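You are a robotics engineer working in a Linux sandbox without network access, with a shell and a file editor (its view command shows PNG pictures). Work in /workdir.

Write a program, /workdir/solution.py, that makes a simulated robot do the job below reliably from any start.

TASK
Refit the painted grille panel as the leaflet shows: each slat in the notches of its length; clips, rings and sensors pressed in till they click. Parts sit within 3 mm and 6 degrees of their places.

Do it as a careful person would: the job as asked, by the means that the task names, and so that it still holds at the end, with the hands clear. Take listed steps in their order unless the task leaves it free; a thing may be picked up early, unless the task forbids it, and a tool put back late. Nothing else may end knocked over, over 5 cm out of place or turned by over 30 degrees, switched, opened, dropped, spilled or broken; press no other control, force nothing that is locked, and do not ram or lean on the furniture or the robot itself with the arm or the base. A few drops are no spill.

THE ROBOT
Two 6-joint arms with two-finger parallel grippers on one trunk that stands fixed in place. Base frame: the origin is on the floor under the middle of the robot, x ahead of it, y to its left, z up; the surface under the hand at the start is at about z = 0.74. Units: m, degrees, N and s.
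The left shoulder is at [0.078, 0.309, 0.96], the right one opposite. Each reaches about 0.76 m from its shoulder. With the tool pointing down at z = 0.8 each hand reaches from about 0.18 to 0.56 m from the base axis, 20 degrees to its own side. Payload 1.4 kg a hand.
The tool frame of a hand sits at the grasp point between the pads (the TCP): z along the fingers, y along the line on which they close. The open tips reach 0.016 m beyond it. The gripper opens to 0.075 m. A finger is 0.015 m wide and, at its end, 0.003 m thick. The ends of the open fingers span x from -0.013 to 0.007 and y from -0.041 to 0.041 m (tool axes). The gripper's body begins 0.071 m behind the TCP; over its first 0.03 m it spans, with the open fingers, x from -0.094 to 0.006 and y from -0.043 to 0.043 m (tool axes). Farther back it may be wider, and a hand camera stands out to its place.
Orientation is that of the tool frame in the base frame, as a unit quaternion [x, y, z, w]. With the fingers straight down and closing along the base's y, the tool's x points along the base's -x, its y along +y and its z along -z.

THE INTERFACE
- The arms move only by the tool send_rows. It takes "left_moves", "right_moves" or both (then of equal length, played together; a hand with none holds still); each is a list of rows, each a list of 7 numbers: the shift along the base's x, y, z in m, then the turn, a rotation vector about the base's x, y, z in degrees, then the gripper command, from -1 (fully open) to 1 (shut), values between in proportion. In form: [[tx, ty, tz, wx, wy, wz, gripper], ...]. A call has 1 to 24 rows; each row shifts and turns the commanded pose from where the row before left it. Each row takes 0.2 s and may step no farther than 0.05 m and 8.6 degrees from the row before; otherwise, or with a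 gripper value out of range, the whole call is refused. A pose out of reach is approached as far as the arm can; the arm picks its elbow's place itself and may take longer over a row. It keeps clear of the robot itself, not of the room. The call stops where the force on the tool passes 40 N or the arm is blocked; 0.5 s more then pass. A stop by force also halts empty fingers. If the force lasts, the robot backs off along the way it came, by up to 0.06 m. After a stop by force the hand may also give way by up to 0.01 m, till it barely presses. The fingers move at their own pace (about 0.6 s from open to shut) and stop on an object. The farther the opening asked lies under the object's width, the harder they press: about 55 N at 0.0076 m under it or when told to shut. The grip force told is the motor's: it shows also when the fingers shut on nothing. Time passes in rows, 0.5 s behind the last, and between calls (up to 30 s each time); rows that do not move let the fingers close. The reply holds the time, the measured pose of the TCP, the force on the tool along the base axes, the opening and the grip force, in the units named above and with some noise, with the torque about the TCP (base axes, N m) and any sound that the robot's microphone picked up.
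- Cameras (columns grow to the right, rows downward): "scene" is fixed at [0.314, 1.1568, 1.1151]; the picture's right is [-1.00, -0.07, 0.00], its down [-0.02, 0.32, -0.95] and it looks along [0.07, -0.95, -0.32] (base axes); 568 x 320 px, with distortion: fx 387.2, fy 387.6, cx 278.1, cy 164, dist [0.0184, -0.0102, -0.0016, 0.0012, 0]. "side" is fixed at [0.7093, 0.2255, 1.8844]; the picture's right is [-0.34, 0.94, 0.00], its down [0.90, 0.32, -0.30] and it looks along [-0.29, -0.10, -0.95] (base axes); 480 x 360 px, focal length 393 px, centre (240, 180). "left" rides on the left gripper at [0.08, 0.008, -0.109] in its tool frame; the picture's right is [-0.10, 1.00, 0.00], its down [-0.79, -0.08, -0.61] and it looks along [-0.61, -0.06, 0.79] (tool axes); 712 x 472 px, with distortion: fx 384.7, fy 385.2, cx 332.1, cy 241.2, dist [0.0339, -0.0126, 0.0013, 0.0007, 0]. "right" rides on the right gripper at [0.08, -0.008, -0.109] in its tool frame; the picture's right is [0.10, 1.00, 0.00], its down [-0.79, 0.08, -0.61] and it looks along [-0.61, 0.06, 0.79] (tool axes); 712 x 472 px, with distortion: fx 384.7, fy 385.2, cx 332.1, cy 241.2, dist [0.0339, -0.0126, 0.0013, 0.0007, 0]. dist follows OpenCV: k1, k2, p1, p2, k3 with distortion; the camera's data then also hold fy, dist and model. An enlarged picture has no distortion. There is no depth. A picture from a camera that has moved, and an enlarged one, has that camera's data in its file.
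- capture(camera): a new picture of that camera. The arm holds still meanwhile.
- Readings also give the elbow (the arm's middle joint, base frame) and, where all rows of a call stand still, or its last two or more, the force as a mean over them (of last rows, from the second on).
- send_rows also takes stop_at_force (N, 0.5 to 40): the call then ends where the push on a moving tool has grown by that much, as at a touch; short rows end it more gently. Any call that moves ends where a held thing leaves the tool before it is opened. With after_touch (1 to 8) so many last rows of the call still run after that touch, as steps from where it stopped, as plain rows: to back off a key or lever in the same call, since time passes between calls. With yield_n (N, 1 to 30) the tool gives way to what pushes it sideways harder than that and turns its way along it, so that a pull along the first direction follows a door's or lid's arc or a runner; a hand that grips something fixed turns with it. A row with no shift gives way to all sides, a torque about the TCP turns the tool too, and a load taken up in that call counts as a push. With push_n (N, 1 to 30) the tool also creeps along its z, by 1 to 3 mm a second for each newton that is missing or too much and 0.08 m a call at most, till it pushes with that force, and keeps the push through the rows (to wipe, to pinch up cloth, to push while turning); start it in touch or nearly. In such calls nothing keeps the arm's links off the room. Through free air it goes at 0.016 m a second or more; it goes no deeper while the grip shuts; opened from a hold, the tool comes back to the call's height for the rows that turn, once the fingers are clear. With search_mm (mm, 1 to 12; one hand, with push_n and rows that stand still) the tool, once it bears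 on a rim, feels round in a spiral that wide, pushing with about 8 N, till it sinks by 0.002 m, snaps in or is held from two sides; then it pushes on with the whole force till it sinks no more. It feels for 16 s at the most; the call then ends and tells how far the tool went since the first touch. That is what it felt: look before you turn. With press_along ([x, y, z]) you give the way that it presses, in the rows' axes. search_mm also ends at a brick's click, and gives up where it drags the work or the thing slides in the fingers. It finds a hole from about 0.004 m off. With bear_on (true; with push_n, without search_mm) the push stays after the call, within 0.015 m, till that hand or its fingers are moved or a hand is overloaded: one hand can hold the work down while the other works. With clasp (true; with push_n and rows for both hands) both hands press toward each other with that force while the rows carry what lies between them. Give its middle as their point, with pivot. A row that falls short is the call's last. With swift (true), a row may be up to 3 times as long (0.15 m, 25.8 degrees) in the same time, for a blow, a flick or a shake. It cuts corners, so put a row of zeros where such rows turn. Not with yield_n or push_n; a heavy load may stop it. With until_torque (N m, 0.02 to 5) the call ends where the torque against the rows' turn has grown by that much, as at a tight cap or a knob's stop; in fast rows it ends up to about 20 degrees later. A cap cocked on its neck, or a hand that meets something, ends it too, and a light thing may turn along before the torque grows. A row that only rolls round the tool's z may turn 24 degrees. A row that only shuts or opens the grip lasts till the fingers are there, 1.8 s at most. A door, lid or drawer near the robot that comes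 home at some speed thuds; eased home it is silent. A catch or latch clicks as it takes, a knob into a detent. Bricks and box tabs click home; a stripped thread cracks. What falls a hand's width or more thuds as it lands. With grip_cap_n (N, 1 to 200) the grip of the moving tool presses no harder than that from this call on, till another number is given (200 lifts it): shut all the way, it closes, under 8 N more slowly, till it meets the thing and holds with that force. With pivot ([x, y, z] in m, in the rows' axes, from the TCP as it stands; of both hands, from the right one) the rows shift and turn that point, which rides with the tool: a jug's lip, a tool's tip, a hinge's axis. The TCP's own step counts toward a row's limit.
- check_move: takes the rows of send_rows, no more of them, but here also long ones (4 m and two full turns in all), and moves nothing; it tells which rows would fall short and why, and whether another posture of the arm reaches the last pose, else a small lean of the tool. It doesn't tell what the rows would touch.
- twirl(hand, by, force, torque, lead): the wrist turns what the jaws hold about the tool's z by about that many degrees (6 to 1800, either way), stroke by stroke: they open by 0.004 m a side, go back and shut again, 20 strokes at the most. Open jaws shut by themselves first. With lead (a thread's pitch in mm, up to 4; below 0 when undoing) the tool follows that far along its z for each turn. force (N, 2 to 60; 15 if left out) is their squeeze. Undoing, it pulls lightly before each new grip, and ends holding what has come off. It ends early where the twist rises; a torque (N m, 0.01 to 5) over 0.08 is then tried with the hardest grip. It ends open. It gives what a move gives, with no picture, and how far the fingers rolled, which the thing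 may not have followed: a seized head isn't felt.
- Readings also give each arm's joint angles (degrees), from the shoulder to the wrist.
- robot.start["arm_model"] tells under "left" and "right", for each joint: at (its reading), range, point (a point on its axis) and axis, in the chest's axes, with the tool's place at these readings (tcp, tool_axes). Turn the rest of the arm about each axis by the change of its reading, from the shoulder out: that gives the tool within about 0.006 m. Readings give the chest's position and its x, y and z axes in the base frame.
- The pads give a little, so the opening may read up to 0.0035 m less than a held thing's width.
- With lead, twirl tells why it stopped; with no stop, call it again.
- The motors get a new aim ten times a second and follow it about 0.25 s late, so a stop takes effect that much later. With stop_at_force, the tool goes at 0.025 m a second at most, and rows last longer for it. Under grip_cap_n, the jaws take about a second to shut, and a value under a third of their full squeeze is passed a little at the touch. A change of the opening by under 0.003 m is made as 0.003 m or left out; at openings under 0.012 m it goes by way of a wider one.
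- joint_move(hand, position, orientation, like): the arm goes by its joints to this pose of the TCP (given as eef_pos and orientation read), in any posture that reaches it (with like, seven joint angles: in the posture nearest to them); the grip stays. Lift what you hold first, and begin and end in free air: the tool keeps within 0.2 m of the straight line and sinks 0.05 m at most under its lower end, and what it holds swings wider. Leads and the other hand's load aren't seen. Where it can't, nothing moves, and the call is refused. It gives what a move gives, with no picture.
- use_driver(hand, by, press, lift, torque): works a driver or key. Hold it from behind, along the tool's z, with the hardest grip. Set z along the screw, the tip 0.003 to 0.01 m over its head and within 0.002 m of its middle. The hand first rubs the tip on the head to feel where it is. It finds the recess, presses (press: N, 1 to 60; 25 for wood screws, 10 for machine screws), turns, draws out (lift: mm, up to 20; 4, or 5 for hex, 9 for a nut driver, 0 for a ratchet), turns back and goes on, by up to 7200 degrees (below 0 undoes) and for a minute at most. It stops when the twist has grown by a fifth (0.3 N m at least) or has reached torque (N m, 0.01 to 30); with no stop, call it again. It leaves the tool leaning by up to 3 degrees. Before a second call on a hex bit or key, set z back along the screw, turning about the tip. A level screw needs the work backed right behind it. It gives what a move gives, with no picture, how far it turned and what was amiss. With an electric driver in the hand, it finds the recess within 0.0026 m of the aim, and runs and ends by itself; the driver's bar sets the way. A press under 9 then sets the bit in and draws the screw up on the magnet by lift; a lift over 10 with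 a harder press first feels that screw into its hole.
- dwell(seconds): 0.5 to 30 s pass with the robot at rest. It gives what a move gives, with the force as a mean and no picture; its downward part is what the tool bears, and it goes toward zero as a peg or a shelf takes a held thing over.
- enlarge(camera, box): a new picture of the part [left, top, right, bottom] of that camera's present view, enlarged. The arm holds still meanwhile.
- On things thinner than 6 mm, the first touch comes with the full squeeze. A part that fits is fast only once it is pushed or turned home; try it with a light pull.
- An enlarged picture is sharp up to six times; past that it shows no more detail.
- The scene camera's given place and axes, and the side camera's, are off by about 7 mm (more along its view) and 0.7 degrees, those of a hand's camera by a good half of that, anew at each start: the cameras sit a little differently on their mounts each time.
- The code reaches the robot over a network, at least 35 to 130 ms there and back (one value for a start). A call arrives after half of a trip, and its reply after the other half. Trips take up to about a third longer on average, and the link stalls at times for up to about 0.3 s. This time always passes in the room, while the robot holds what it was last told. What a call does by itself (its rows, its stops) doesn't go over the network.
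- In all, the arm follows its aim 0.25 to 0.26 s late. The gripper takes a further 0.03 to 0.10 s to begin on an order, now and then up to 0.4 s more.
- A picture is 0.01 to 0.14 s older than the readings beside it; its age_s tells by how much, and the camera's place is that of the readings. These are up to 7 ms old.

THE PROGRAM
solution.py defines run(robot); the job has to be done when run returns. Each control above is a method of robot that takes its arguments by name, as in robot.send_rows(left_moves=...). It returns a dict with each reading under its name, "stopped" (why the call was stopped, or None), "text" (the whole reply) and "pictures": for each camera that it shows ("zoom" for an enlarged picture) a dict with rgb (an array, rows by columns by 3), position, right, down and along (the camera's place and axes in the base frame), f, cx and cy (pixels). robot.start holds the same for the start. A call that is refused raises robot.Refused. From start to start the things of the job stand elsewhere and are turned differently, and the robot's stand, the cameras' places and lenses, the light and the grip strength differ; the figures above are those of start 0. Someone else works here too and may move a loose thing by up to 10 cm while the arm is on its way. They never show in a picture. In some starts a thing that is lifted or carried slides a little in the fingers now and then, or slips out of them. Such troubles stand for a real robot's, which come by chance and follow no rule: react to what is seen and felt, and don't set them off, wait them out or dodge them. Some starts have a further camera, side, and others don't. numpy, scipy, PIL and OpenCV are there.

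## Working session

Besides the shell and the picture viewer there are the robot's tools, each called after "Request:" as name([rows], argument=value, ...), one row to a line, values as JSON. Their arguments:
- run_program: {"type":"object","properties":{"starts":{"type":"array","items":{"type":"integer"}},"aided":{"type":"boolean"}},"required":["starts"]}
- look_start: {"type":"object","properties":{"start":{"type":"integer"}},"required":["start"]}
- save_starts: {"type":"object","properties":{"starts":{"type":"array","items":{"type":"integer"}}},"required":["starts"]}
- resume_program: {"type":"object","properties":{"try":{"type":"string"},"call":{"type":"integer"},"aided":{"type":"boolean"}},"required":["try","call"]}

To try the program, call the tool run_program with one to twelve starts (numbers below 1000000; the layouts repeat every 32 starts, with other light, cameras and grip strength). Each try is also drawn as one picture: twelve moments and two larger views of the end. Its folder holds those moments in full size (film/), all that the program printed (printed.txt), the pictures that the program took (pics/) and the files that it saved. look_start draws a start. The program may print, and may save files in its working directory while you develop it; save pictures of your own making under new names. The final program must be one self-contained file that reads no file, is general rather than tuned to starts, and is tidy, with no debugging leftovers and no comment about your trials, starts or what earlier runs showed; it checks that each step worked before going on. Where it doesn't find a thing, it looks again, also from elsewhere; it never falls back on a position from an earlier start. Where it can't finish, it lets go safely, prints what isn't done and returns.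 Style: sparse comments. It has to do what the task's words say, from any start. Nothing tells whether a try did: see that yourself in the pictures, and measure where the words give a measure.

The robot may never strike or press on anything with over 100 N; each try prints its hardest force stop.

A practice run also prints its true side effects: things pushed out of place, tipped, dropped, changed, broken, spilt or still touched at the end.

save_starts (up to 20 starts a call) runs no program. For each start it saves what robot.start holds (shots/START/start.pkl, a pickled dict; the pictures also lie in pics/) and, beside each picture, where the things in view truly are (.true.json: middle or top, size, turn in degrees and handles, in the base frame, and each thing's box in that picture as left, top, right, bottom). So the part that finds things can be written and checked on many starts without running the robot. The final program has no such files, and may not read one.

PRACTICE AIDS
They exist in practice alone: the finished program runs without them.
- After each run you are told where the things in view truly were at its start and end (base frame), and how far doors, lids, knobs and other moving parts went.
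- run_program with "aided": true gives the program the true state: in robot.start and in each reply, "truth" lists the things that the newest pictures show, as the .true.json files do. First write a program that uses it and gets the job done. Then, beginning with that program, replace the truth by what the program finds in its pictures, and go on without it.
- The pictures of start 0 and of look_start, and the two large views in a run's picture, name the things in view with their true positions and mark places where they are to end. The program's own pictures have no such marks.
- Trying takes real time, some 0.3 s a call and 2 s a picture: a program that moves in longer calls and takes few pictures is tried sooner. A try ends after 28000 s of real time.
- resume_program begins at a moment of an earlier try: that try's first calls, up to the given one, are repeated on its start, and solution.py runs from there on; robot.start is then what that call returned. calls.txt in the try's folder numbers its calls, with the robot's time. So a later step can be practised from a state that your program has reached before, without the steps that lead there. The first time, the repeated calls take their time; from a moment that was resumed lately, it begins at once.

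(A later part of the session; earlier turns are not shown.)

```bash
cd /workdir && ls && wc -l src/* exp/job.py harness.py build.py && cat build.py harness.py exp/job.py
```

```text
__pycache__
ba0.py
ba1.py
build.py
calls.py
core.py
crop.py
devlib.py
dv.py
ed.py
exp
fing.py
harness.py
kin0.py
kin1.py
leaf.py
lg.sh
meas.py
mont.py
off.py
pics
runs
sh.py
shots
showlog.py
solution.py
src
start0
t1.py
t10.py
t11.py
t12.py
t2.py
t3.py
t4.py
t5.py
t6.py
t7.py
t8.py
t9.py
tab.py
tmp
vis0.py
   105 src/a_geom.py
   337 src/b_shapes.py
   273 src/c_vision.py
   235 src/d_search.py
   248 src/e_arm.py
    96 src/f_plan.py
   221 src/g_bench.py
   101 src/h_grasp.py
   221 src/i_hands.py
   122 src/j_job.py
    11 exp/job.py
   112 harness.py
    11 build.py
  2093 total
"""build.py [exp.py | final]: core.py for offline use; solution.py = core + harness + experiment, or the final program."""
import glob,sys,re
src=''.join(open(f).read() for f in sorted(glob.glob('/workdir/src/[a-z]_*.py')))
dev=src+open('/workdir/harness.py').read()
open('/workdir/core.py','w').write(dev)
if 'final' in sys.argv:
    out=''.join(l for l in src.splitlines(True) if not re.match(r'\s*(note|keep)\(',l) and not l.rstrip().endswith('# dev'))
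    compile(out,'solution.py','exec')
    open('/workdir/solution.py','w').write(out)
elif len(sys.argv)>1:
    open('/workdir/solution.py','w').write(dev+'\n\n'+open(sys.argv[1]).read())


# ---------------------------------------------------------------- dev harness
import pickle as _pickle, time as _time, traceback as _tb, os as _os
_LOG = None
_REC = None


def note(*a):
    if _LOG is not None:
        with np.printoptions(suppress=True, linewidth=200):
            print("[%d %.0fs]" % (_REC.n, _REC.t), *a, file=_LOG, flush=True)


def keep(name, thing):
    if _LOG is not None:
        _pickle.dump(thing, open(name + ".pkl", "wb"))


class Recorder:
    def __init__(self, robot, n=0):
        self.robot, self.start, self.Refused, self.n, self.t = robot, robot.start, robot.Refused, n, 0
        self.file = open("calls.pkl", "wb")
        self.truth = {}
        self.last = robot.start
        _pickle.dump(("start", {}, robot.start), self.file)

    def __getattr__(self, name):
        def call(**k):
            r = getattr(self.robot, name)(**k)
            self.n += 1
            self.t = r.get("time", self.t)
            self.last = r
            s = dict(r)
            s["pictures"] = {c: {a: b for a, b in p.items() if a != "rgb"} for c, p in r.get("pictures", {}).items()}
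            _pickle.dump((name, k, s), self.file)
            self.file.flush()
            return r
        return call


def begin(robot, n=0):
    global _LOG, _REC
    _LOG = open("log.txt", "w")
    _REC = Recorder(robot, n)
    return _REC


UNITS = np.array([MM] * 3 + [DEG] * 3)


def attitude(T):
    return round(np.degrees(np.arcsin(np.clip(-T[2, 0], -1, 1)))), round(np.degrees(np.arcsin(T[2, 1]))), round(heading(-T[:3, 0]) / DEG)


def pack(view):
    return dict(rgb=view.rgb, f=view.f[0], fy=view.f[1], cx=view.centre[0] + .5, cy=view.centre[1] + .5, dist=view.dist, T=view.T, rider=view.riders[0][1],
                width=2 * np.abs(view.riders[0][0].corners[0][:, 1]).min(), grey=view.grey)


def unpack(p):
    return View(p, p["T"], [(hand_shape(p.get("width", 0.0)), p["rider"])], p.get("grey", 150.0))


def save_state(b, name=None):
    state = dict(cal={k: getattr(b.calibration, k) for k in ("mounts", "views", "values", "spread")},
                 parts=[(p.kind.name, p.T, p.score, p.seat) for p in b.parts], parked=b.parked, leaflet=b.leaflet, greys=b.greys,
                 blocks=[shape.corners[0] / MM for shape, _ in b.blocks], start=b.first, n=_REC.n, extra={k: getattr(b, k) for k in ("table",) if hasattr(b, k)},
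                 arms=[dict(opening=a.opening, error=a.error, hold=a.hold, load=None if a.load is None else b.parts.index(a.load)) for a in b.arms])
    keep(name or "state%d" % _REC.n, state)


def load_state(cls, robot, path):
    state = _pickle.load(open(path, "rb"))
    now = robot.start
    robot = begin(robot, state["n"])
    robot.start = state["start"]
    b = cls(robot)
    b.first = state["start"]
    for k, v in state["cal"].items():
        setattr(b.calibration, k, v)
    kinds = {k.name: k for k in KINDS}
    for name, T, score, seat in state["parts"]:
        b.parts.append(Part(kinds[name], T, score))
        b.parts[-1].seat = seat
    for corners in state["blocks"]:
        s = Shape()
        s.solid(corners)
        b.blocks.append((s.done(), np.eye(4)))
    b.parked, b.leaflet, b.greys, b.surveyed = state["parked"], state["leaflet"], state["greys"], True
    b.__dict__.update(state["extra"])
    for a, d in zip(b.arms, state["arms"]):
        a.opening, a.error, a.hold, a.load = d["opening"], d["error"], d["hold"], None if d["load"] is None else b.parts[d["load"]]
        if a.side + "_eef_pos" in now:
            a.take(now)
    if "left_eef_pos" not in now:
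        b.arms[0].take(robot.dwell(seconds=0.5))
        b.arms[1].take(robot.last)
    return b


def tell(b, part):
    truth = _REC.last.get("truth")
    if truth:
        things = truth["things"] if isinstance(truth, dict) else truth
        here = apply(b.calibration.panel(), part.middle)
        same = [t for t in things if t["name"] == part.kind.name]
        if same:
            t = min(same, key=lambda t: norm(np.array(t["centre"]) - here))
            axis = (b.calibration.panel() @ part.T)[:3]
            note("    truth-est", ((np.array(t["centre"]) - here) / MM).round(1), "z", t["centre"][2], "tilt", t["tilt"], "est", round(angle_between(axis[:, 2], UP) / DEG, 1),
                 "yaw", "" if part.kind.round else round(wrap(t["yaw"] - heading(axis[:, 0]) / DEG + 90 * (part.kind is TRIM), 180), 1))
def run(robot):
    robot=begin(robot)
    b=Job(robot); b.first=robot.start
    try:
        b.survey(); save_state(b)
        for family in FAMILIES:
            b.fit_family(family)
        for arm in b.arms: b.park(arm)
    except Exception:
        note(_tb.format_exc()); print('EXC')
    note('cpu',_time.process_time())
```

```bash
cd /workdir && cat src/a_geom.py src/b_shapes.py
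```

```text
"""Refits the grille panel: slats, side trims, clips, fog lights, rings and sensors, in the leaflet's order."""
import functools
import itertools

import cv2
import numpy as np
from scipy.optimize import linear_sum_assignment
from scipy.spatial import ConvexHull
from scipy.spatial.transform import Rotation

cv2.setNumThreads(1)
MM = 1e-3
DEG = np.pi / 180
UP = np.array([0.0, 0.0, 1.0])


# ---------------------------------------------------------------- poses

def unit(v):
    v = np.asarray(v, float)
    return v / np.maximum(np.linalg.norm(v, axis=-1, keepdims=True), 1e-12)


def norm(v):
    return float(np.linalg.norm(v))


def rot(vector):
    return cv2.Rodrigues(np.array(vector, float))[0]


def rotvec(R):
    return Rotation.from_matrix(R).as_rotvec()


def pose(R=None, p=(0, 0, 0)):
    T = np.eye(4)
    if R is not None:
        T[:3, :3] = R
    T[:3, 3] = p
    return T


def shift(x=0.0, y=0.0, z=0.0):
    offset = np.stack(np.broadcast_arrays(x, y, z), -1)
    T = np.zeros(offset.shape[:-1] + (4, 4)) + np.eye(4)
    T[..., :3, 3] = offset
    return T


def raised(T, height):
    return shift(0, 0, height) @ T


def frame(axes, origin):
    u, _, vt = np.linalg.svd(np.array(axes, float).T)
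    return pose(u @ vt, origin)


def turn(axis, angle):
    """Turns about x, y or z (0, 1, 2), for one angle or many."""
    T = np.zeros(np.shape(angle) + (4, 4)) + np.eye(4)
    i, j = (axis + 1) % 3, (axis + 2) % 3
    T[..., i, i] = T[..., j, j] = np.cos(angle)
    T[..., j, i], T[..., i, j] = np.sin(angle), -np.sin(angle)
    return T


def spin(angle):
    return turn(2, angle)


def inv(T):
    return np.linalg.inv(T)


def apply(T, points):
    origin = T[..., None, :3, 3] if np.ndim(points) > 1 else T[..., :3, 3]
    return np.asarray(points, float) @ T[..., :3, :3].swapaxes(-1, -2) + origin


def nudge(T, step):
    """T shifted by step[:3] and turned about its own origin by step[3:], both in the outer axes."""
    return pose(rot(step[3:]) @ T[:3, :3], T[:3, 3] + step[:3])


def gap(A, B):
    """The step that nudges A onto B."""
    return np.concatenate([B[..., :3, 3] - A[..., :3, 3], rotvec(B[..., :3, :3] @ A[..., :3, :3].swapaxes(-1, -2))], -1)


def heading(v):
    return float(np.arctan2(v[1], v[0]))


def wrap(angle, period=2 * np.pi):
    return (angle + period / 2) % period - period / 2


def angle_between(a, b):
    return float(np.arccos(np.clip(unit(a) @ unit(b), -1, 1)))


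def turn_onto(a, b):
    return rot(unit(np.cross(a, b)) * angle_between(a, b))


# ---------------------------------------------------------------- shapes (given in mm)

PLAIN, DARK, WHITE, CHROME = range(4)
FACES = 20


def facets(corners):
    planes = ConvexHull(corners).equations
    planes = planes[np.unique(planes.round(5) + 0.0, axis=0, return_index=True)[1]]
    return planes[np.arange(FACES) % len(planes)]


class Shape:
    """Convex solids with a tone each, and points along the edges that a camera may see."""

    def __init__(self):
        self.edges, self.corners, self.tones = [], [], []

    def solid(self, corners, tone=PLAIN):
        self.corners.append(np.array(corners, float) * MM)
        self.tones.append(tone)

    def prism(self, outline, low, high, tone=PLAIN):
        self.solid([(x, y, z) for x, y in outline for z in (low, high)], tone)

    def line(self, a, b, step, out=(0, 0, 0), bulge=0.0, margin=1.0):
        """With a bulge, this is the axis of a rounded edge, of which only the outline shows."""
        a, b = np.array(a, float), np.array(b, float)
        length = norm(b - a)
        count = max(int(round((length - 2 * margin) / step)), 1)
        for s in margin + (np.arange(count) + 0.5) * (length - 2 * margin) / count:
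            self.edges.append(np.r_[(a + (b - a) * s / length) * MM, unit(b - a), out, bulge * MM])

    def circle(self, r, z, count, at=(0, 0), span=(0, 2 * np.pi)):
        for a in span[0] + (np.arange(count) + 0.5) * (span[1] - span[0]) / count:
            c, s = np.cos(a), np.sin(a)
            self.edges.append(np.r_[np.array([at[0] + r * c, at[1] + r * s, z]) * MM, -s, c, 0, 0, 0, 0, 0])

    def drum(self, r0, z0, r1, z1, tone, at=(0, 0)):
        a = np.arange(16) * np.pi / 8
        self.solid([(at[0] + r * np.cos(b), at[1] + r * np.sin(b), z) for r, z in ((r0, z0), (r1, z1)) for b in a], tone)

    def flanks(self, r, z0, z1, step, at=(0, 0)):
        for side in (1, -1):
            self.line((*at, z0), (*at, z1), step, bulge=side * r, margin=0.5)

    def bar(self, x, y, z, tone, step, rounding=0.0, skip=()):
        self.solid(list(itertools.product(x, y, z)), tone)
        inner = np.array([x, y, z], float) + [rounding, -rounding]
        for axis in range(3):
            u, v = [k for k in range(3) if k != axis]
            for i, j in itertools.product((0, 1), (0, 1)):
                out = np.zeros(3)
                out[[u, v]] = 2 * i - 1, 2 * j - 1
                if any(out @ face > 0 for face in skip):
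                    continue
                a = np.zeros(3)
                a[[u, v]] = inner[u, i], inner[v, j]
                b = a.copy()
                a[axis], b[axis] = inner[axis]
                self.line(a, b, step if norm(b - a) > 30 else 1.8, out, rounding, margin=0.5)

    def done(self):
        self.edges = np.array(self.edges).reshape(-1, 10)
        self.tones = np.array(self.tones)
        self.planes = np.array([facets(c) for c in self.corners])
        self.middles = np.array([c.mean(0) for c in self.corners])
        self.radii = np.array([np.linalg.norm(c - c.mean(0), axis=1).max() for c in self.corners])
        self.hull = np.vstack(self.corners)
        self.hull = self.hull[ConvexHull(self.hull).vertices]
        self.middle = (self.hull.min(0) + self.hull.max(0)) / 2
        self.radius = np.linalg.norm(self.hull - self.middle, axis=1).max()
        self.points = np.vstack([self.hull, self.edges[self.edges[:, 9] < 2.5 * MM, :3][::3]])
        return self


# The world's frame is the panel's: origin in the middle of its top face, x away from the robot, y to the left.
TABLE = -30 * MM
TALLEST = TABLE + 34 * MM
NOTCH_X = (-39, -13, 13, 39)
NOTCH_DEPTH = 10
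BOSSES = [(x, side * (110 + x / 4)) for side in (1, -1) for x in (-57, 57)]
BOSS_HEIGHT = 6
FOG_HOLES = [(22, 181), (22, -181)]
SENSOR_HOLES = [(-44, 166), (-44, -166)]


def panel_shape():
    s = Shape()
    for side in (1, -1):
        def at(x, y, z=0):
            return x, side * (y + x / 4), z

        for z, step in ((0, 9), (-22, 20)):
            s.line((75, 0, z), (75, side * 203, z), step)
            s.line((-75, 0, z), (-75, side * 181, z), step)
            s.line((58, side * 220, z), (-14, side * 220, z), step * 0.6)
            s.line((-28, side * 215.64, z), (-65, side * 195.45, z), step * 0.6)
        for x in (53, -53):
            s.line((x, 0, 0), at(x, 98), 8)
        walls = [-53] + [x + d for x in NOTCH_X for d in (-5.8, 5.8)] + [53]
        for a, b in zip(walls[::2], walls[1::2]):
            s.line(at(a, 98), at(b, 98), 3.5, margin=1.5)
            s.prism([at(x, y)[:2] for x in (a, b) for y in (98, 113)], -22, 0)
        for x in NOTCH_X:
            end = side * (110.8 + x / 4)
            s.line((x - 5.8, end, 0), (x + 5.8, end, 0), 3, margin=1.5)
            for wall in (x - 5.8, x + 5.8):
                s.line(at(wall, 98), (wall, end, 0), 3, margin=1.5)
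        s.prism([at(-75, 112)[:2], at(75, 112)[:2], (75, side * 220), (-20, side * 220), (-75, side * 190)], -22, 0)
        s.prism([(side * x, y * (113 + side * x / 4)) for x in (53, 75) for y in (1, -1)], -22, 0)
    s.prism([(x, y * (98 + x / 4)) for x in (53, -53) for y in (1, -1)], -22, -19.5, DARK)
    s.prism([(x, y) for x in (91, -91) for y in (236, -236)], -30, -22)
    for x, y in ((80, 60), (80, -60), (-80, 60), (-80, -60), (0, 225), (0, -225)):
        dx, dy = (5, 12) if x else (12, 5)
        s.prism([(x + i * dx, y + j * dy) for i in (1, -1) for j in (1, -1)], -22, -12)
    for xy in BOSSES:
        s.drum(5.8, 0, 5.8, BOSS_HEIGHT, DARK, xy)
        s.circle(5.8, 0, 10, xy)
        s.circle(5.6, BOSS_HEIGHT - 0.2, 10, xy)
    for xy in FOG_HOLES:
        s.circle(21.3, 0, 32, xy)
    for xy in SENSOR_HOLES:
        s.circle(8, 0, 16, xy)
    return s.done()


def slat_shape(half):
    s = Shape()
    cap = half - 16
    s.bar((-cap, cap), (-5, 5), (0, 18), DARK, 14, 0.8, skip=[UP])
    s.bar((-cap, cap), (-4.8, 4.8), (18, 22), CHROME, 14, 1.3, skip=[-UP])
    for side in (1, -1):
        s.bar(sorted((side * (cap - 2), side * half)), (-5, 5), (0, 10), DARK, 14, 0.8, skip=[(-side, 0, 0)])
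        s.line((-cap, 5 * side, 18.4), (cap, 5 * side, 18.4), 14)
        s.line((side * cap, -5, 18.4), (side * cap, 5, 18.4), 1.6)
    return s.done()


def trim_shape():
    s = Shape()
    s.prism([(x * a, y * b) for x in (1, -1) for y in (1, -1) for a, b in ((71, 7.4), (67.4, 11))], 0, 6, CHROME)
    for side in (1, -1):
        for z in (0, 6):
            s.line((-65, side * 11, z), (65, side * 11, z), 6)
            s.line((side * 71, -5, z), (side * 71, 5, z), 3)
            s.circle(6.6, z, 16, (side * 58.75, 0))
    for k, (x, y) in enumerate(((1, 1), (-1, 1), (-1, -1), (1, -1))):
        s.circle(6, 6, 2, (x * 65, y * 5), (k * np.pi / 2, (k + 1) * np.pi / 2))
    s.bar((-40, 40), (-8.75, 8.75), (6, 16), CHROME, 8, 2.0, skip=[-UP])
    return s.done()


def turned_shape(profile, tones, rims, flanks):
    """A body of revolution from (radius, height) pairs."""
    s = Shape()
    for (low, high), tone in zip(profile, tones):
        s.drum(*low, *high, tone)
    for r, z in rims:
        s.circle(r, z, int(np.clip(3 * r, 8, 36)))
    for r, low, high in flanks:
        s.flanks(r, low, high, 1.4 if r < 12 else 2.5)
    return s.done()


def clip_shape():
    return turned_shape([((1.8, 0), (3, 3)), ((3, 3), (3, 14)), ((9.5, 14), (9.5, 23.6)), ((9.5, 23.6), (7.7, 25))], [DARK] * 4,
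                        [(1.8, 0), (3, 3), (9.5, 14), (9.5, 23.6), (7.7, 25)], [(3, 3, 14), (9.5, 14, 23.6)])


def fog_shape():
    return turned_shape([((19, 0), (20.4, 1.6)), ((20.4, 1.6), (20.4, 16)), ((24, 16), (24, 24.6)), ((24, 24.6), (22.4, 26.1)),
                         ((18.5, 26.1), (13, 31)), ((13, 31), (4, 34))], [DARK] * 4 + [CHROME] * 2,
                        [(19, 0), (20.4, 1.6), (24, 16), (24, 24.6), (22.4, 26.1), (18.5, 26.1)], [(20.4, 1.6, 16), (24, 16, 24.6)])


def sensor_shape():
    return turned_shape([((7, 0), (7.5, 1)), ((7.5, 1), (7.5, 16)), ((11, 16), (11, 25)), ((11, 25), (9.7, 26))], [DARK] * 2 + [WHITE] * 2,
                        [(7, 0), (7.5, 1), (11, 16), (11, 25)], [(7.5, 1, 16), (11, 16, 25)])


def ring_shape():
    s = Shape()
    for k in range(12):
        for section in (((25.7, 0), (29, 0), (29, 10), (25.7, 10)), ((20.5, 10), (29, 10), (29, 11), (27.3, 14), (20.5, 14))):
            s.solid([(r * np.cos(a), r * np.sin(a), z) for r, z in section for a in (k * np.pi / 6, (k + 1) * np.pi / 6)], CHROME)
    for r, z in ((29, 0), (29, 10.6), (27.3, 14), (19.8, 14), (19.8, 10), (24.8, 0)):
        s.circle(r, z, 36)
    s.flanks(29, 0, 10.6, 2.5)
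    return s.done()


def box_shape(x, y, z):
    s = Shape()
    s.solid(list(itertools.product(x, y, z)))
    return s.done()


def leaflet_shape():
    s = Shape()
    lean = np.array([np.sin(35 * DEG), 0, np.cos(35 * DEG)])
    corners = [up * lean + (0, y, 2) for up, y in ((0, -212), (0, 212), (298, 212), (298, -212))]
    s.solid(corners + [(x, y, 0) for x in (0, 171) for y in (-215, 215)])
    for k in range(4):
        s.line(corners[k - 1], corners[k], 14)
    return s.done()


def stand_shape():
    """The beam that carries the arms, and their upper links, in the base frame."""
    s = Shape()
    s.prism([(x, y) for x in (-120, 163) for y in (-435, 435)], 800, 863, DARK)
    for y in (-300, 300):
        s.drum(45, 863, 45, 1100, DARK, (60, y))
    return s.done()


# A finger in its tool frame, from the tip up: z, x of its back edge, thickness. Its front edge is at x = 6.3.
FINGER = ((16, -7.3, 2.9), (-11.9, -30, 7.7), (-34.7, -52, 17.2), (-48, -76, 28), (-52, -94, 30), (-71, -94, 30))


def hand_shape(width):
    s = Shape()
    for side in (1, -1):
        def at(x, y, z):
            return x, side * (y + width / MM / 2), z

        for pair in zip(FINGER, FINGER[1:]):
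            s.solid([at(x, y, min(z, 15.3)) for z, back, thick in pair for x in (6.3, back) for y in (0, thick)], DARK)
        s.line(at(6.3, 2.86, 15.3), at(6.3, 7.65, -11.9), 2.5, margin=3)
        s.line(at(6.3, 7.65, -11.9), at(6.3, 14.3, -27.9), 2.5, margin=2)
        for y in (1.0, 1.45, 1.9):
            s.line(at(6.3, y - 0.2, 15.3), at(6.3, y + 0.2, 15.3), 1, margin=0)
        s.line(at(4.5, 0, 15.3), at(-7.3, 0, 15.3), 2.2, margin=1.5)
        s.line(at(-7.3, 0, 15.3), at(-35.6, 0.92, -19.7), 3, margin=4)
    s.prism([(x, y) for x in (-94, 9) for y in (-47, 47)], -88, -59, DARK)
    return s.done()


def hand_points(width, eye):
    """Points all over the hand, its wrist and its camera; the last column is 1 for those that keep a wider berth."""
    levels, backs, thicks = np.array(FINGER)[::-1].T
    points = []
    for z in (16, 12, 8, 3, -3, -11, -22, -34, -43, -52):
        back, thick = np.interp(z, levels, backs), np.interp(z, levels, thicks)
        for x in np.linspace(back, 6.3, int((6.3 - back) / (6 if z > 0 else 14)) + 2):
            points += [(x, side * (y + width / MM / 2), z, z < -20) for side in (1, -1) for y in (0, thick)]
    points += [(x, y, -59, 1) for x in np.linspace(-94, 9, 7) for y in np.linspace(-47, 47, 7)]
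    points += [(x, y, -88, 1) for x in (-94, -44, 9) for y in (-47, 0, 47)]
    points += [(36 * np.cos(a) - 44, 36 * np.sin(a), z, 1) for a in np.arange(8) * np.pi / 4 for z in (-115, -150, -190)]
    x, y, z = eye / MM + (7.5, 0, -9.5)
    points += [(x + a, y + b, z + c, 1) for a, c in ((16, -2), (2, 16), (-16, 2), (-2, -16)) for b in (12, 0, -12)]
    points += [(a, y, z + 4, 1) for a in (10, 25, 40, 55)]
    return np.array(points, float) * (MM, MM, MM, 1)


class Scene:
    """Placed shapes, for rays and distances."""

    def __init__(self, placed):
        planes = []
        for shape, T in placed:
            normals = shape.planes[..., :3] @ T[:3, :3].T
            planes.append(np.dstack([normals, shape.planes[..., 3] - normals @ T[:3, 3]]))
        self.planes = np.concatenate(planes)
        self.middles = np.vstack([apply(T, shape.middles) for shape, T in placed])
        self.radii = np.concatenate([shape.radii for shape, _ in placed])
        self.tones = np.concatenate([shape.tones for shape, _ in placed])
        self.owners = np.concatenate([np.full(len(shape.radii), k) for k, (shape, _) in enumerate(placed)])

    def cast(self, eye, rays, grow=0.0):
        """Depth, tone and owner of what each unit ray meets first. A solid round the eye doesn't count."""
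        grow = np.broadcast_to(grow, self.radii.shape)
        offset = self.middles - eye
        along = rays @ offset.T
        ray, solid = np.nonzero((offset ** 2).sum(1) - along ** 2 < (self.radii + 2 * np.abs(grow)) ** 2)
        room = grow[:, None] - self.planes[..., :3] @ eye - self.planes[..., 3]
        slope = np.einsum("pfk,pk->pf", self.planes[solid, :, :3], rays[ray])
        t = room[solid] / np.where(np.abs(slope) < 1e-12, 1e-12, slope)
        enter = np.where(slope < 0, t, -1).max(1)
        hit = (enter < np.where(slope >= 0, t, 9).min(1)) & (enter > 0.03)
        depths = np.full(along.shape, np.inf)
        depths[ray[hit], solid[hit]] = enter[hit]
        first = depths.argmin(1)
        depth = depths.min(1)
        met = np.isfinite(depth)
        return depth, np.where(met, self.tones[first], PLAIN), np.where(met, self.owners[first], -1)


class Kind:
    """A kind of part. It is taken across width, with the pads above floor, at one of slides along its x.
    It meets the rim of its seat at entry over the seated height. All in mm."""

    def __init__(self, name, shape, seats, rests, width, floor, entry, slides=(0,), clicks=False):
        self.name, self.shape, self.seats, self.clicks = name, shape, seats, clicks
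        self.width, self.floor, self.entry, self.slides = width * MM, floor * MM, entry * MM, np.array(slides) * MM
        self.round = len(slides) == 1
        self.rests = []
        for T in rests:
            middle = apply(T, shape.middle)
            self.rests.append(shift(-middle[0], -middle[1], -apply(T, shape.hull)[:, 2].min()) @ T)


def seat(x, y, z, angle=0.0):
    return shift(x * MM, y * MM, z * MM) @ spin(angle)


PANEL, LEAFLET, STAND = panel_shape(), leaflet_shape(), stand_shape()
UPRIGHT, LYING, UPSIDE_DOWN = np.eye(4), turn(1, np.pi / 2), turn(0, np.pi)
SLATS = [Kind(name + " slat", slat_shape(110 + x / 4), [seat(x, 0, -NOTCH_DEPTH, np.pi / 2)], [UPRIGHT],
              width=10, floor=7, entry=NOTCH_DEPTH, slides=np.array([48, 60, 72]) + x / 4)
         for name, x in zip(("shortest", "short", "long", "longest"), NOTCH_X)]
TRIM = Kind("side trim", trim_shape(), [seat(0, 110 * side, 0, side * np.arctan(0.25)) for side in (1, -1)], [UPRIGHT],
            width=17.5, floor=8.5, entry=BOSS_HEIGHT, slides=(27, 14, 0))
CLIP = Kind("push clip", clip_shape(), [seat(x, y, BOSS_HEIGHT - 14) for x, y in BOSSES], [LYING], width=19, floor=15, entry=14, clicks=True)
FOG = Kind("fog light", fog_shape(), [seat(x, y, -16) for x, y in FOG_HOLES], [UPRIGHT], width=48, floor=17.5, entry=16)
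RING = Kind("fog light ring", ring_shape(), [seat(x, y, 0) for x, y in FOG_HOLES], [UPRIGHT], width=58, floor=2.5, entry=10, clicks=True)
SENSOR = Kind("parking sensor", sensor_shape(), [seat(x, y, -16) for x, y in SENSOR_HOLES], [UPRIGHT], width=22, floor=17.5, entry=16, clicks=True)
FAMILIES = [SLATS, [TRIM], [CLIP], [FOG], [RING], [SENSOR]]
KINDS = [kind for family in FAMILIES for kind in family]


class Part:
    def __init__(self, kind, T, score=1.0):
        self.kind, self.T, self.score = kind, T, score
        self.sight = 0.0
        self.seat = None

    @property
    def shape(self):
        return self.kind.shape

    @property
    def middle(self):
        return apply(self.T, self.shape.middle)
```

```bash
cd /workdir && cat src/c_vision.py
```

```text
# ---------------------------------------------------------------- pictures and model fitting

LINEAR = ((np.arange(256) / 255) ** 2.2).astype(np.float32)


def camera_pose(picture):
    return frame([picture["right"], picture["down"], picture["along"]], picture["position"])


@functools.lru_cache(4)
def linear_light(view):
    return cv2.GaussianBlur(LINEAR[view.rgb], (0, 0), 0.7)


@functools.lru_cache(2)
def edge_maps(view, spread):
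    """How well each pixel lies on an edge: 16 maps by the way it brightens, then 8 by direction alone."""
    tone = cv2.GaussianBlur(view.rgb.astype(np.float32), (0, 0), 0.9)
    gx, gy = cv2.Sobel(tone, -1, 1, 0, scale=1 / 8), cv2.Sobel(tone, -1, 0, 1, scale=1 / 8)
    red = gx[..., 0] ** 2 + gy[..., 0] ** 2 > gx[..., 2] ** 2 + gy[..., 2] ** 2
    gx, gy = np.where(red, gx[..., 0], gx[..., 2]), np.where(red, gy[..., 0], gy[..., 2])
    size, angle = cv2.cartToPolar(gx, gy)
    size = np.maximum(size - 0.9 * cv2.blur(size, (7, 7)), 0) ** 2
    strength = (255 * size / (size + 1.5)).astype(np.uint8)
    way = (angle * (64 / np.pi) + 0.5).astype(np.uint8) & 127
    table = np.zeros(256, np.uint8)
    kernel = cv2.getStructuringElement(cv2.MORPH_ELLIPSE, (2 * spread + 1,) * 2)
    maps = []
    for k in range(16):
        table[:128] = 255 * np.clip((32 - np.abs(wrap(np.arange(128) * 360 / 128 - 22.5 * k, 360))) / 16, 0, 1)
        agree = cv2.multiply(cv2.LUT(way, table), strength, scale=1 / 255)
        maps.append(cv2.blur(cv2.dilate(agree, kernel), (3, 3)))
    return np.array(maps + [np.maximum(maps[k], maps[k + 8]) for k in range(8)])


def map_index(normals, signs):
    way = np.round(np.arctan2(normals[..., 1], normals[..., 0]) * 8 / np.pi).astype(int)
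    return np.where(signs == 0, 16 + way % 8, (way + 8 * (signs < 0)) % 16)


class View:
    """A picture, where it was taken from (T), and the shapes that ride with the camera."""

    def __init__(self, picture, T, riders=(), grey=150.0):
        self.rgb = np.ascontiguousarray(picture["rgb"], np.uint8)
        self.T = T
        self.riders = list(riders)
        self.f = np.array([picture["f"], picture.get("fy", picture["f"])], float)
        self.centre = np.array([picture["cx"], picture["cy"]], float) - 0.5
        self.dist = np.array(picture.get("dist", np.zeros(5)), float)
        self.size = np.array(self.rgb.shape[1::-1])
        self.open = None
        self.grey = grey
        self.located, self.source = False, None

    @property
    def eye(self):
        return self.T[:3, 3]

    def project(self, points):
        local = (points - self.eye) @ self.T[:3, :3]
        depth = np.maximum(local[..., 2], 1e-3)
        x, y = local[..., 0] / depth, local[..., 1] / depth
        k1, k2, p1, p2, k3 = self.dist[:5]
        r = np.minimum(x * x + y * y, 2.0)
        gain = 1 + r * (k1 + r * (k2 + r * k3))
        return np.stack([x * gain + 2 * p1 * x * y + p2 * np.minimum(r + 2 * x * x, 6),
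                         y * gain + p1 * np.minimum(r + 2 * y * y, 6) + 2 * p2 * x * y], -1) * self.f + self.centre

    def inside(self, uv, margin=4):
        return ((uv >= margin) & (uv <= self.size - 1 - margin)).all(-1)

    def hand(self):
        return [(shape, self.T @ T) for shape, T in self.riders]

    def sample(self, image, uv, *layer):
        uv = np.clip(uv + 0.5, 0, self.size - 1).astype(np.int32)
        return image[(*layer, uv[..., 1], uv[..., 0])]

    def sees(self, uv):
        """Whether these pixels are in the picture and not hidden by the hand."""
        if self.open is None:
            self.open = np.ones(self.rgb.shape[:2], np.uint8)
            for shape, T in self.hand():
                for corners in shape.corners:
                    cv2.fillConvexPoly(self.open, cv2.convexHull(self.project(apply(T, corners)).astype(np.int32)), 0)
            self.open = cv2.erode(self.open, np.ones((9, 9), np.uint8))
        return self.inside(uv) & (self.sample(self.open, uv) > 0)

    def table_grey(self):
        """How bright the bare table is in this view, or None if little of it shows."""
        uv = self.project(np.c_[grid(span(0.22, 0.015), span(0.5, 0.015)), np.full(31 * 67, TABLE)])
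        rgb = self.sample(self.rgb, uv[self.sees(uv)]).astype(float).reshape(-1, 3)
        level = rgb.max(1)[(np.ptp(rgb, axis=1) < 0.25 * rgb.max(1)) & (rgb.max(1) > 70)]
        return float(np.median(level)) if len(level) > 100 else None

    def darkness(self, rgb):
        return np.clip((0.66 - rgb.max(-1) / self.grey) / 0.22, 0, 1)

    def whiteness(self, rgb):
        return np.clip((rgb.mean(-1) / self.grey - 0.95) / 0.2, 0, 1)

    def edges_across(self, uv, normals, signs, reach):
        """Offsets and strengths of the three clearest edges along each normal."""
        steps = np.arange(-reach - 1, reach + 1.01, 0.5)
        line = uv[:, None] + steps[None, :, None] * normals[:, None]
        profile = 0
        for aside in (-1.2, 0, 1.2):
            at = (line + aside * normals[:, None, ::-1] * (1, -1)).astype(np.float32)
            profile = profile + cv2.remap(linear_light(self), at[..., 0], at[..., 1], cv2.INTER_CUBIC, borderMode=cv2.BORDER_REPLICATE) / 3
        slope = profile[:, 2:] - profile[:, :-2]
        size = np.where(slope.sum(2) * signs[:, None] < 0, 0, np.sqrt((slope ** 2).sum(2)))
        a, b, c = size[:, :-2], size[:, 1:-1], size[:, 2:]
        offset = steps[2:-2] + 0.25 * (a - c) / np.minimum(a - 2 * b + c, -1e-9)
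        strength = np.sqrt(((116 * slope[:, 1:-1] / (np.maximum(profile[:, 2:-2], 0) + 0.004) ** 0.55) ** 2).mean(2))
        strength = np.where((b > a) & (b >= c) & (strength > 1.5), strength, 0)
        best = np.argsort(-strength, 1)[:, :3]
        return np.clip(np.take_along_axis(offset, best, 1), -99, 99), np.take_along_axis(strength, best, 1)


def outline(view, shape, T, others=(), margin=1.2 * MM):
    """The edge points of a shape that the view should show: points, tangents, and which side is the brighter."""
    points, tangents = apply(T, shape.edges[:, :3]), shape.edges[:, 3:6] @ T[:3, :3].T
    out, bulge = shape.edges[:, 6:9] @ T[:3, :3].T, shape.edges[:, 9]
    to_eye = view.eye - points
    square = to_eye - tangents * (to_eye * tangents).sum(1)[:, None]
    across = unit(np.cross(tangents, square))
    facing = (across * out).sum(1)
    k = np.minimum(np.abs(bulge) / np.maximum(np.linalg.norm(square, axis=1), 1e-6), 1)
    points = points + across * (bulge * np.where(facing < 0, -1, 1) * np.sqrt(1 - k * k))[:, None] + unit(square) * (np.abs(bulge) * k)[:, None]
    keep = view.inside(view.project(points)) & (np.linalg.norm(square, axis=1) > 0.2 * np.linalg.norm(to_eye, axis=1)) & (k < 0.9)
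    keep &= (bulge == 0) | ~out.any(1) | (np.abs(facing) > 0.98)
    points, tangents, across = points[keep], tangents[keep], across[keep]
    if not len(points):
        return points, tangents, np.zeros(0)
    scene = Scene([(shape, T)] + list(others) + view.hand())
    distance = np.linalg.norm(points - view.eye, axis=1)
    depth = scene.cast(view.eye, unit(points - view.eye), np.where(scene.owners == 0, -0.3 * MM, margin))[0]
    seen = depth > distance - 3 * margin
    aside = across * np.maximum(0.8 * MM, 1.3 * distance / view.f[0])[:, None]
    dark = (scene.cast(view.eye, unit(np.vstack([points + aside, points - aside]) - view.eye))[1] == DARK).reshape(2, -1)
    seen &= ~dark.all(0)
    return points[seen], tangents[seen], (dark[1].astype(float) - dark[0])[seen]


def image_edges(view, points, tangents):
    uv = view.project(points)
    along = unit(view.project(points + 1e-4 * tangents) - uv)
    return uv, along[:, ::-1] * (-1, 1)


def sensitivity(view, points, normals, pivot):
    """Pixels along each normal for a step of the shape about pivot."""
    local = (points - view.eye) @ view.T[:3, :3]
    g = np.c_[normals, -(normals * local[:, :2]).sum(1) / local[:, 2]] * view.f[0] / local[:, 2:] @ view.T[:3, :3].T
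    return np.c_[g, np.cross(points - pivot, g)]


def moved(T, step, pivot):
    return nudge(shift(*pivot), step) @ shift(*-pivot) @ T


class Fit:
    """A fitted pose, the share of its edges that were found, and its covariance about the pivot."""

    def __init__(self, T, score=0.0, count=0, cov=None):
        self.T, self.score, self.count = T, score, count
        self.cov = np.eye(6) if cov is None else cov


def grid(*axes):
    return np.stack(np.meshgrid(*axes, indexing="ij"), -1).reshape(-1, len(axes))


def span(reach, step):
    return np.arange(-round(reach / step), round(reach / step) + 1) * step


def edge_scores(view, shape, T, poses, others=(), spread=2):
    """For many poses near T, how well the shape's edges lie on those of the picture."""
    points, tangents, signs = outline(view, shape, T, others)
    if len(points) < 8:
        return np.zeros(len(poses))
    some = np.unique(np.linspace(0, len(points) - 1, 80).astype(int))
    index = map_index(image_edges(view, points[some], tangents[some])[1], signs[some])
    points, maps = apply(inv(T), points[some]), edge_maps(view, spread)
    return np.concatenate([view.sample(maps, view.project(apply(batch, points)), index).mean(1) for batch in batches(poses)]) / 255


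def batches(items, size=2000):
    return [items[k:k + size] for k in range(0, len(items), size)]


def nudged(T, steps, pivot):
    """T for each of many steps about pivot."""
    moves = shift(*(steps[:, :3] + pivot).T)
    moves[:, :3, :3] = Rotation.from_rotvec(steps[:, 3:]).as_matrix()
    return moves @ shift(*-pivot) @ T


def refine(views, shape, T, sigma, pivot=None, others=(), rounds=((5, 2.0), (3, 1.0), (3, 0.6)), anchor=None):
    """Pulls the shape's edges onto the pictures'. sigma (6 values or a covariance) holds it near anchor."""
    anchor = T if anchor is None else anchor
    pivot = apply(anchor, shape.middle) if pivot is None else pivot
    held = np.linalg.inv(np.diag(np.square(sigma)) if np.ndim(sigma) == 1 else sigma)
    local = apply(inv(anchor), pivot)
    for reach, width in rounds:
        centre = apply(T, local)
        rows = []
        for view in views:
            points, tangents, signs = outline(view, shape, T, others)
            if len(points):
                zoom = np.sqrt(max(view.f[0] / 400, 1))
                uv, normals = image_edges(view, points, tangents)
                offsets, strengths = view.edges_across(uv, normals, signs, int(np.ceil(reach * zoom)))
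                rows.append((sensitivity(view, points, normals, centre) / zoom, offsets / zoom, strengths))
        if sum(len(row[0]) for row in rows) < 8:
            return Fit(T)
        J, offsets, strengths = (np.vstack(column) for column in zip(*rows))
        merit = strengths ** 2 / (strengths ** 2 + 9) * (strengths / (strengths.max(1, keepdims=True) + 1e-6)) ** 0.3
        away = gap(anchor @ shift(*local), T @ shift(*local))
        step, each = np.zeros(6), np.arange(len(J))
        for _ in range(7):
            match = merit / (1 + ((offsets - (J @ step)[:, None]) / (1.5 * width)) ** 2) ** 2
            pick = match.argmax(1)
            weight = match[each, pick] / width ** 2
            known = J.T @ (J * weight[:, None]) + held
            step = np.linalg.solve(known, J.T @ (weight * offsets[each, pick]) - held @ away)
        T = moved(T, step, centre)
    close = np.abs(offsets - (J @ step)[:, None]) < 1.0
    return Fit(T, float((close * merit).max(1).mean()), len(J), np.linalg.inv(known))


SCATTER = np.random.default_rng(0).normal(size=(4000, 6))


def pin_down(view, shape, T, cov, pivot, others=(), enough=0.85, anchor=None, guesses=None):
    """Like refine, but from further guesses as long as the fit is poor."""
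    anchor = T if anchor is None else anchor
    rounds = ((8, 4), (5, 2), (3, 1), (3, 0.6))
    best = refine([view], shape, T, cov, pivot, others, rounds, anchor)
    if best.score < enough and best.count:
        poses = nudged(T, SCATTER @ np.linalg.cholesky(cov if guesses is None else guesses).T, pivot)
        for k in np.argsort(-edge_scores(view, shape, T, poses, others, 3))[:5]:
            fit = refine([view], shape, poses[k], cov, pivot, others, rounds, anchor)
            best = fit if fit.score > best.score and fit.count > 0.6 * best.count else best
            if best.score >= enough:
                break
    return best


def likeness(view, shape, T, others=()):
    """How well the picture is dark, white or neither where the shape says so, and the share of it that is in sight."""
    low, high = shape.hull.min(0) - 4 * MM, shape.hull.max(0) + 4 * MM
    points = apply(T, low + (high - low) * np.random.default_rng(0).random((500, 3)))
    uv, rays = view.project(points), unit(points - view.eye)
    scene = Scene([(shape, T)] + list(others) + view.hand())
    blur = max(0.6 * MM, 1.2 * norm(T[:3, 3] - view.eye) / view.f[0])
    _, tone, owner = scene.cast(view.eye, rays, np.where(scene.owners == 0, -blur, blur))
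    _, outer_tone, outer_owner = scene.cast(view.eye, rays, blur)
    whole = Scene([(shape, T)]).cast(view.eye, rays, -blur)[2] == 0
    shown = view.inside(uv, 1)
    rgb = view.sample(view.rgb, uv).astype(float)
    dark, sure = view.darkness(rgb), shown & (owner == 0) & (tone == outer_tone)
    grey = np.ptp(rgb, axis=1) < 0.3 * rgb.max(1) + 12
    result = 1.0
    for where, match, enough in ((sure & (tone == DARK), dark * grey, 0.8), (sure & (tone == WHITE), view.whiteness(rgb), 0.6),
                                 (sure & (tone == CHROME), (1 - dark) * grey, 0.6), (shown & (outer_owner < 0), 1 - dark, 0.7)):
        if where.sum() > 5:
            result *= min(match[where].mean() / enough, 1)
    return result, (shown & (owner == 0)).sum() / max(whole.sum(), 1)
```

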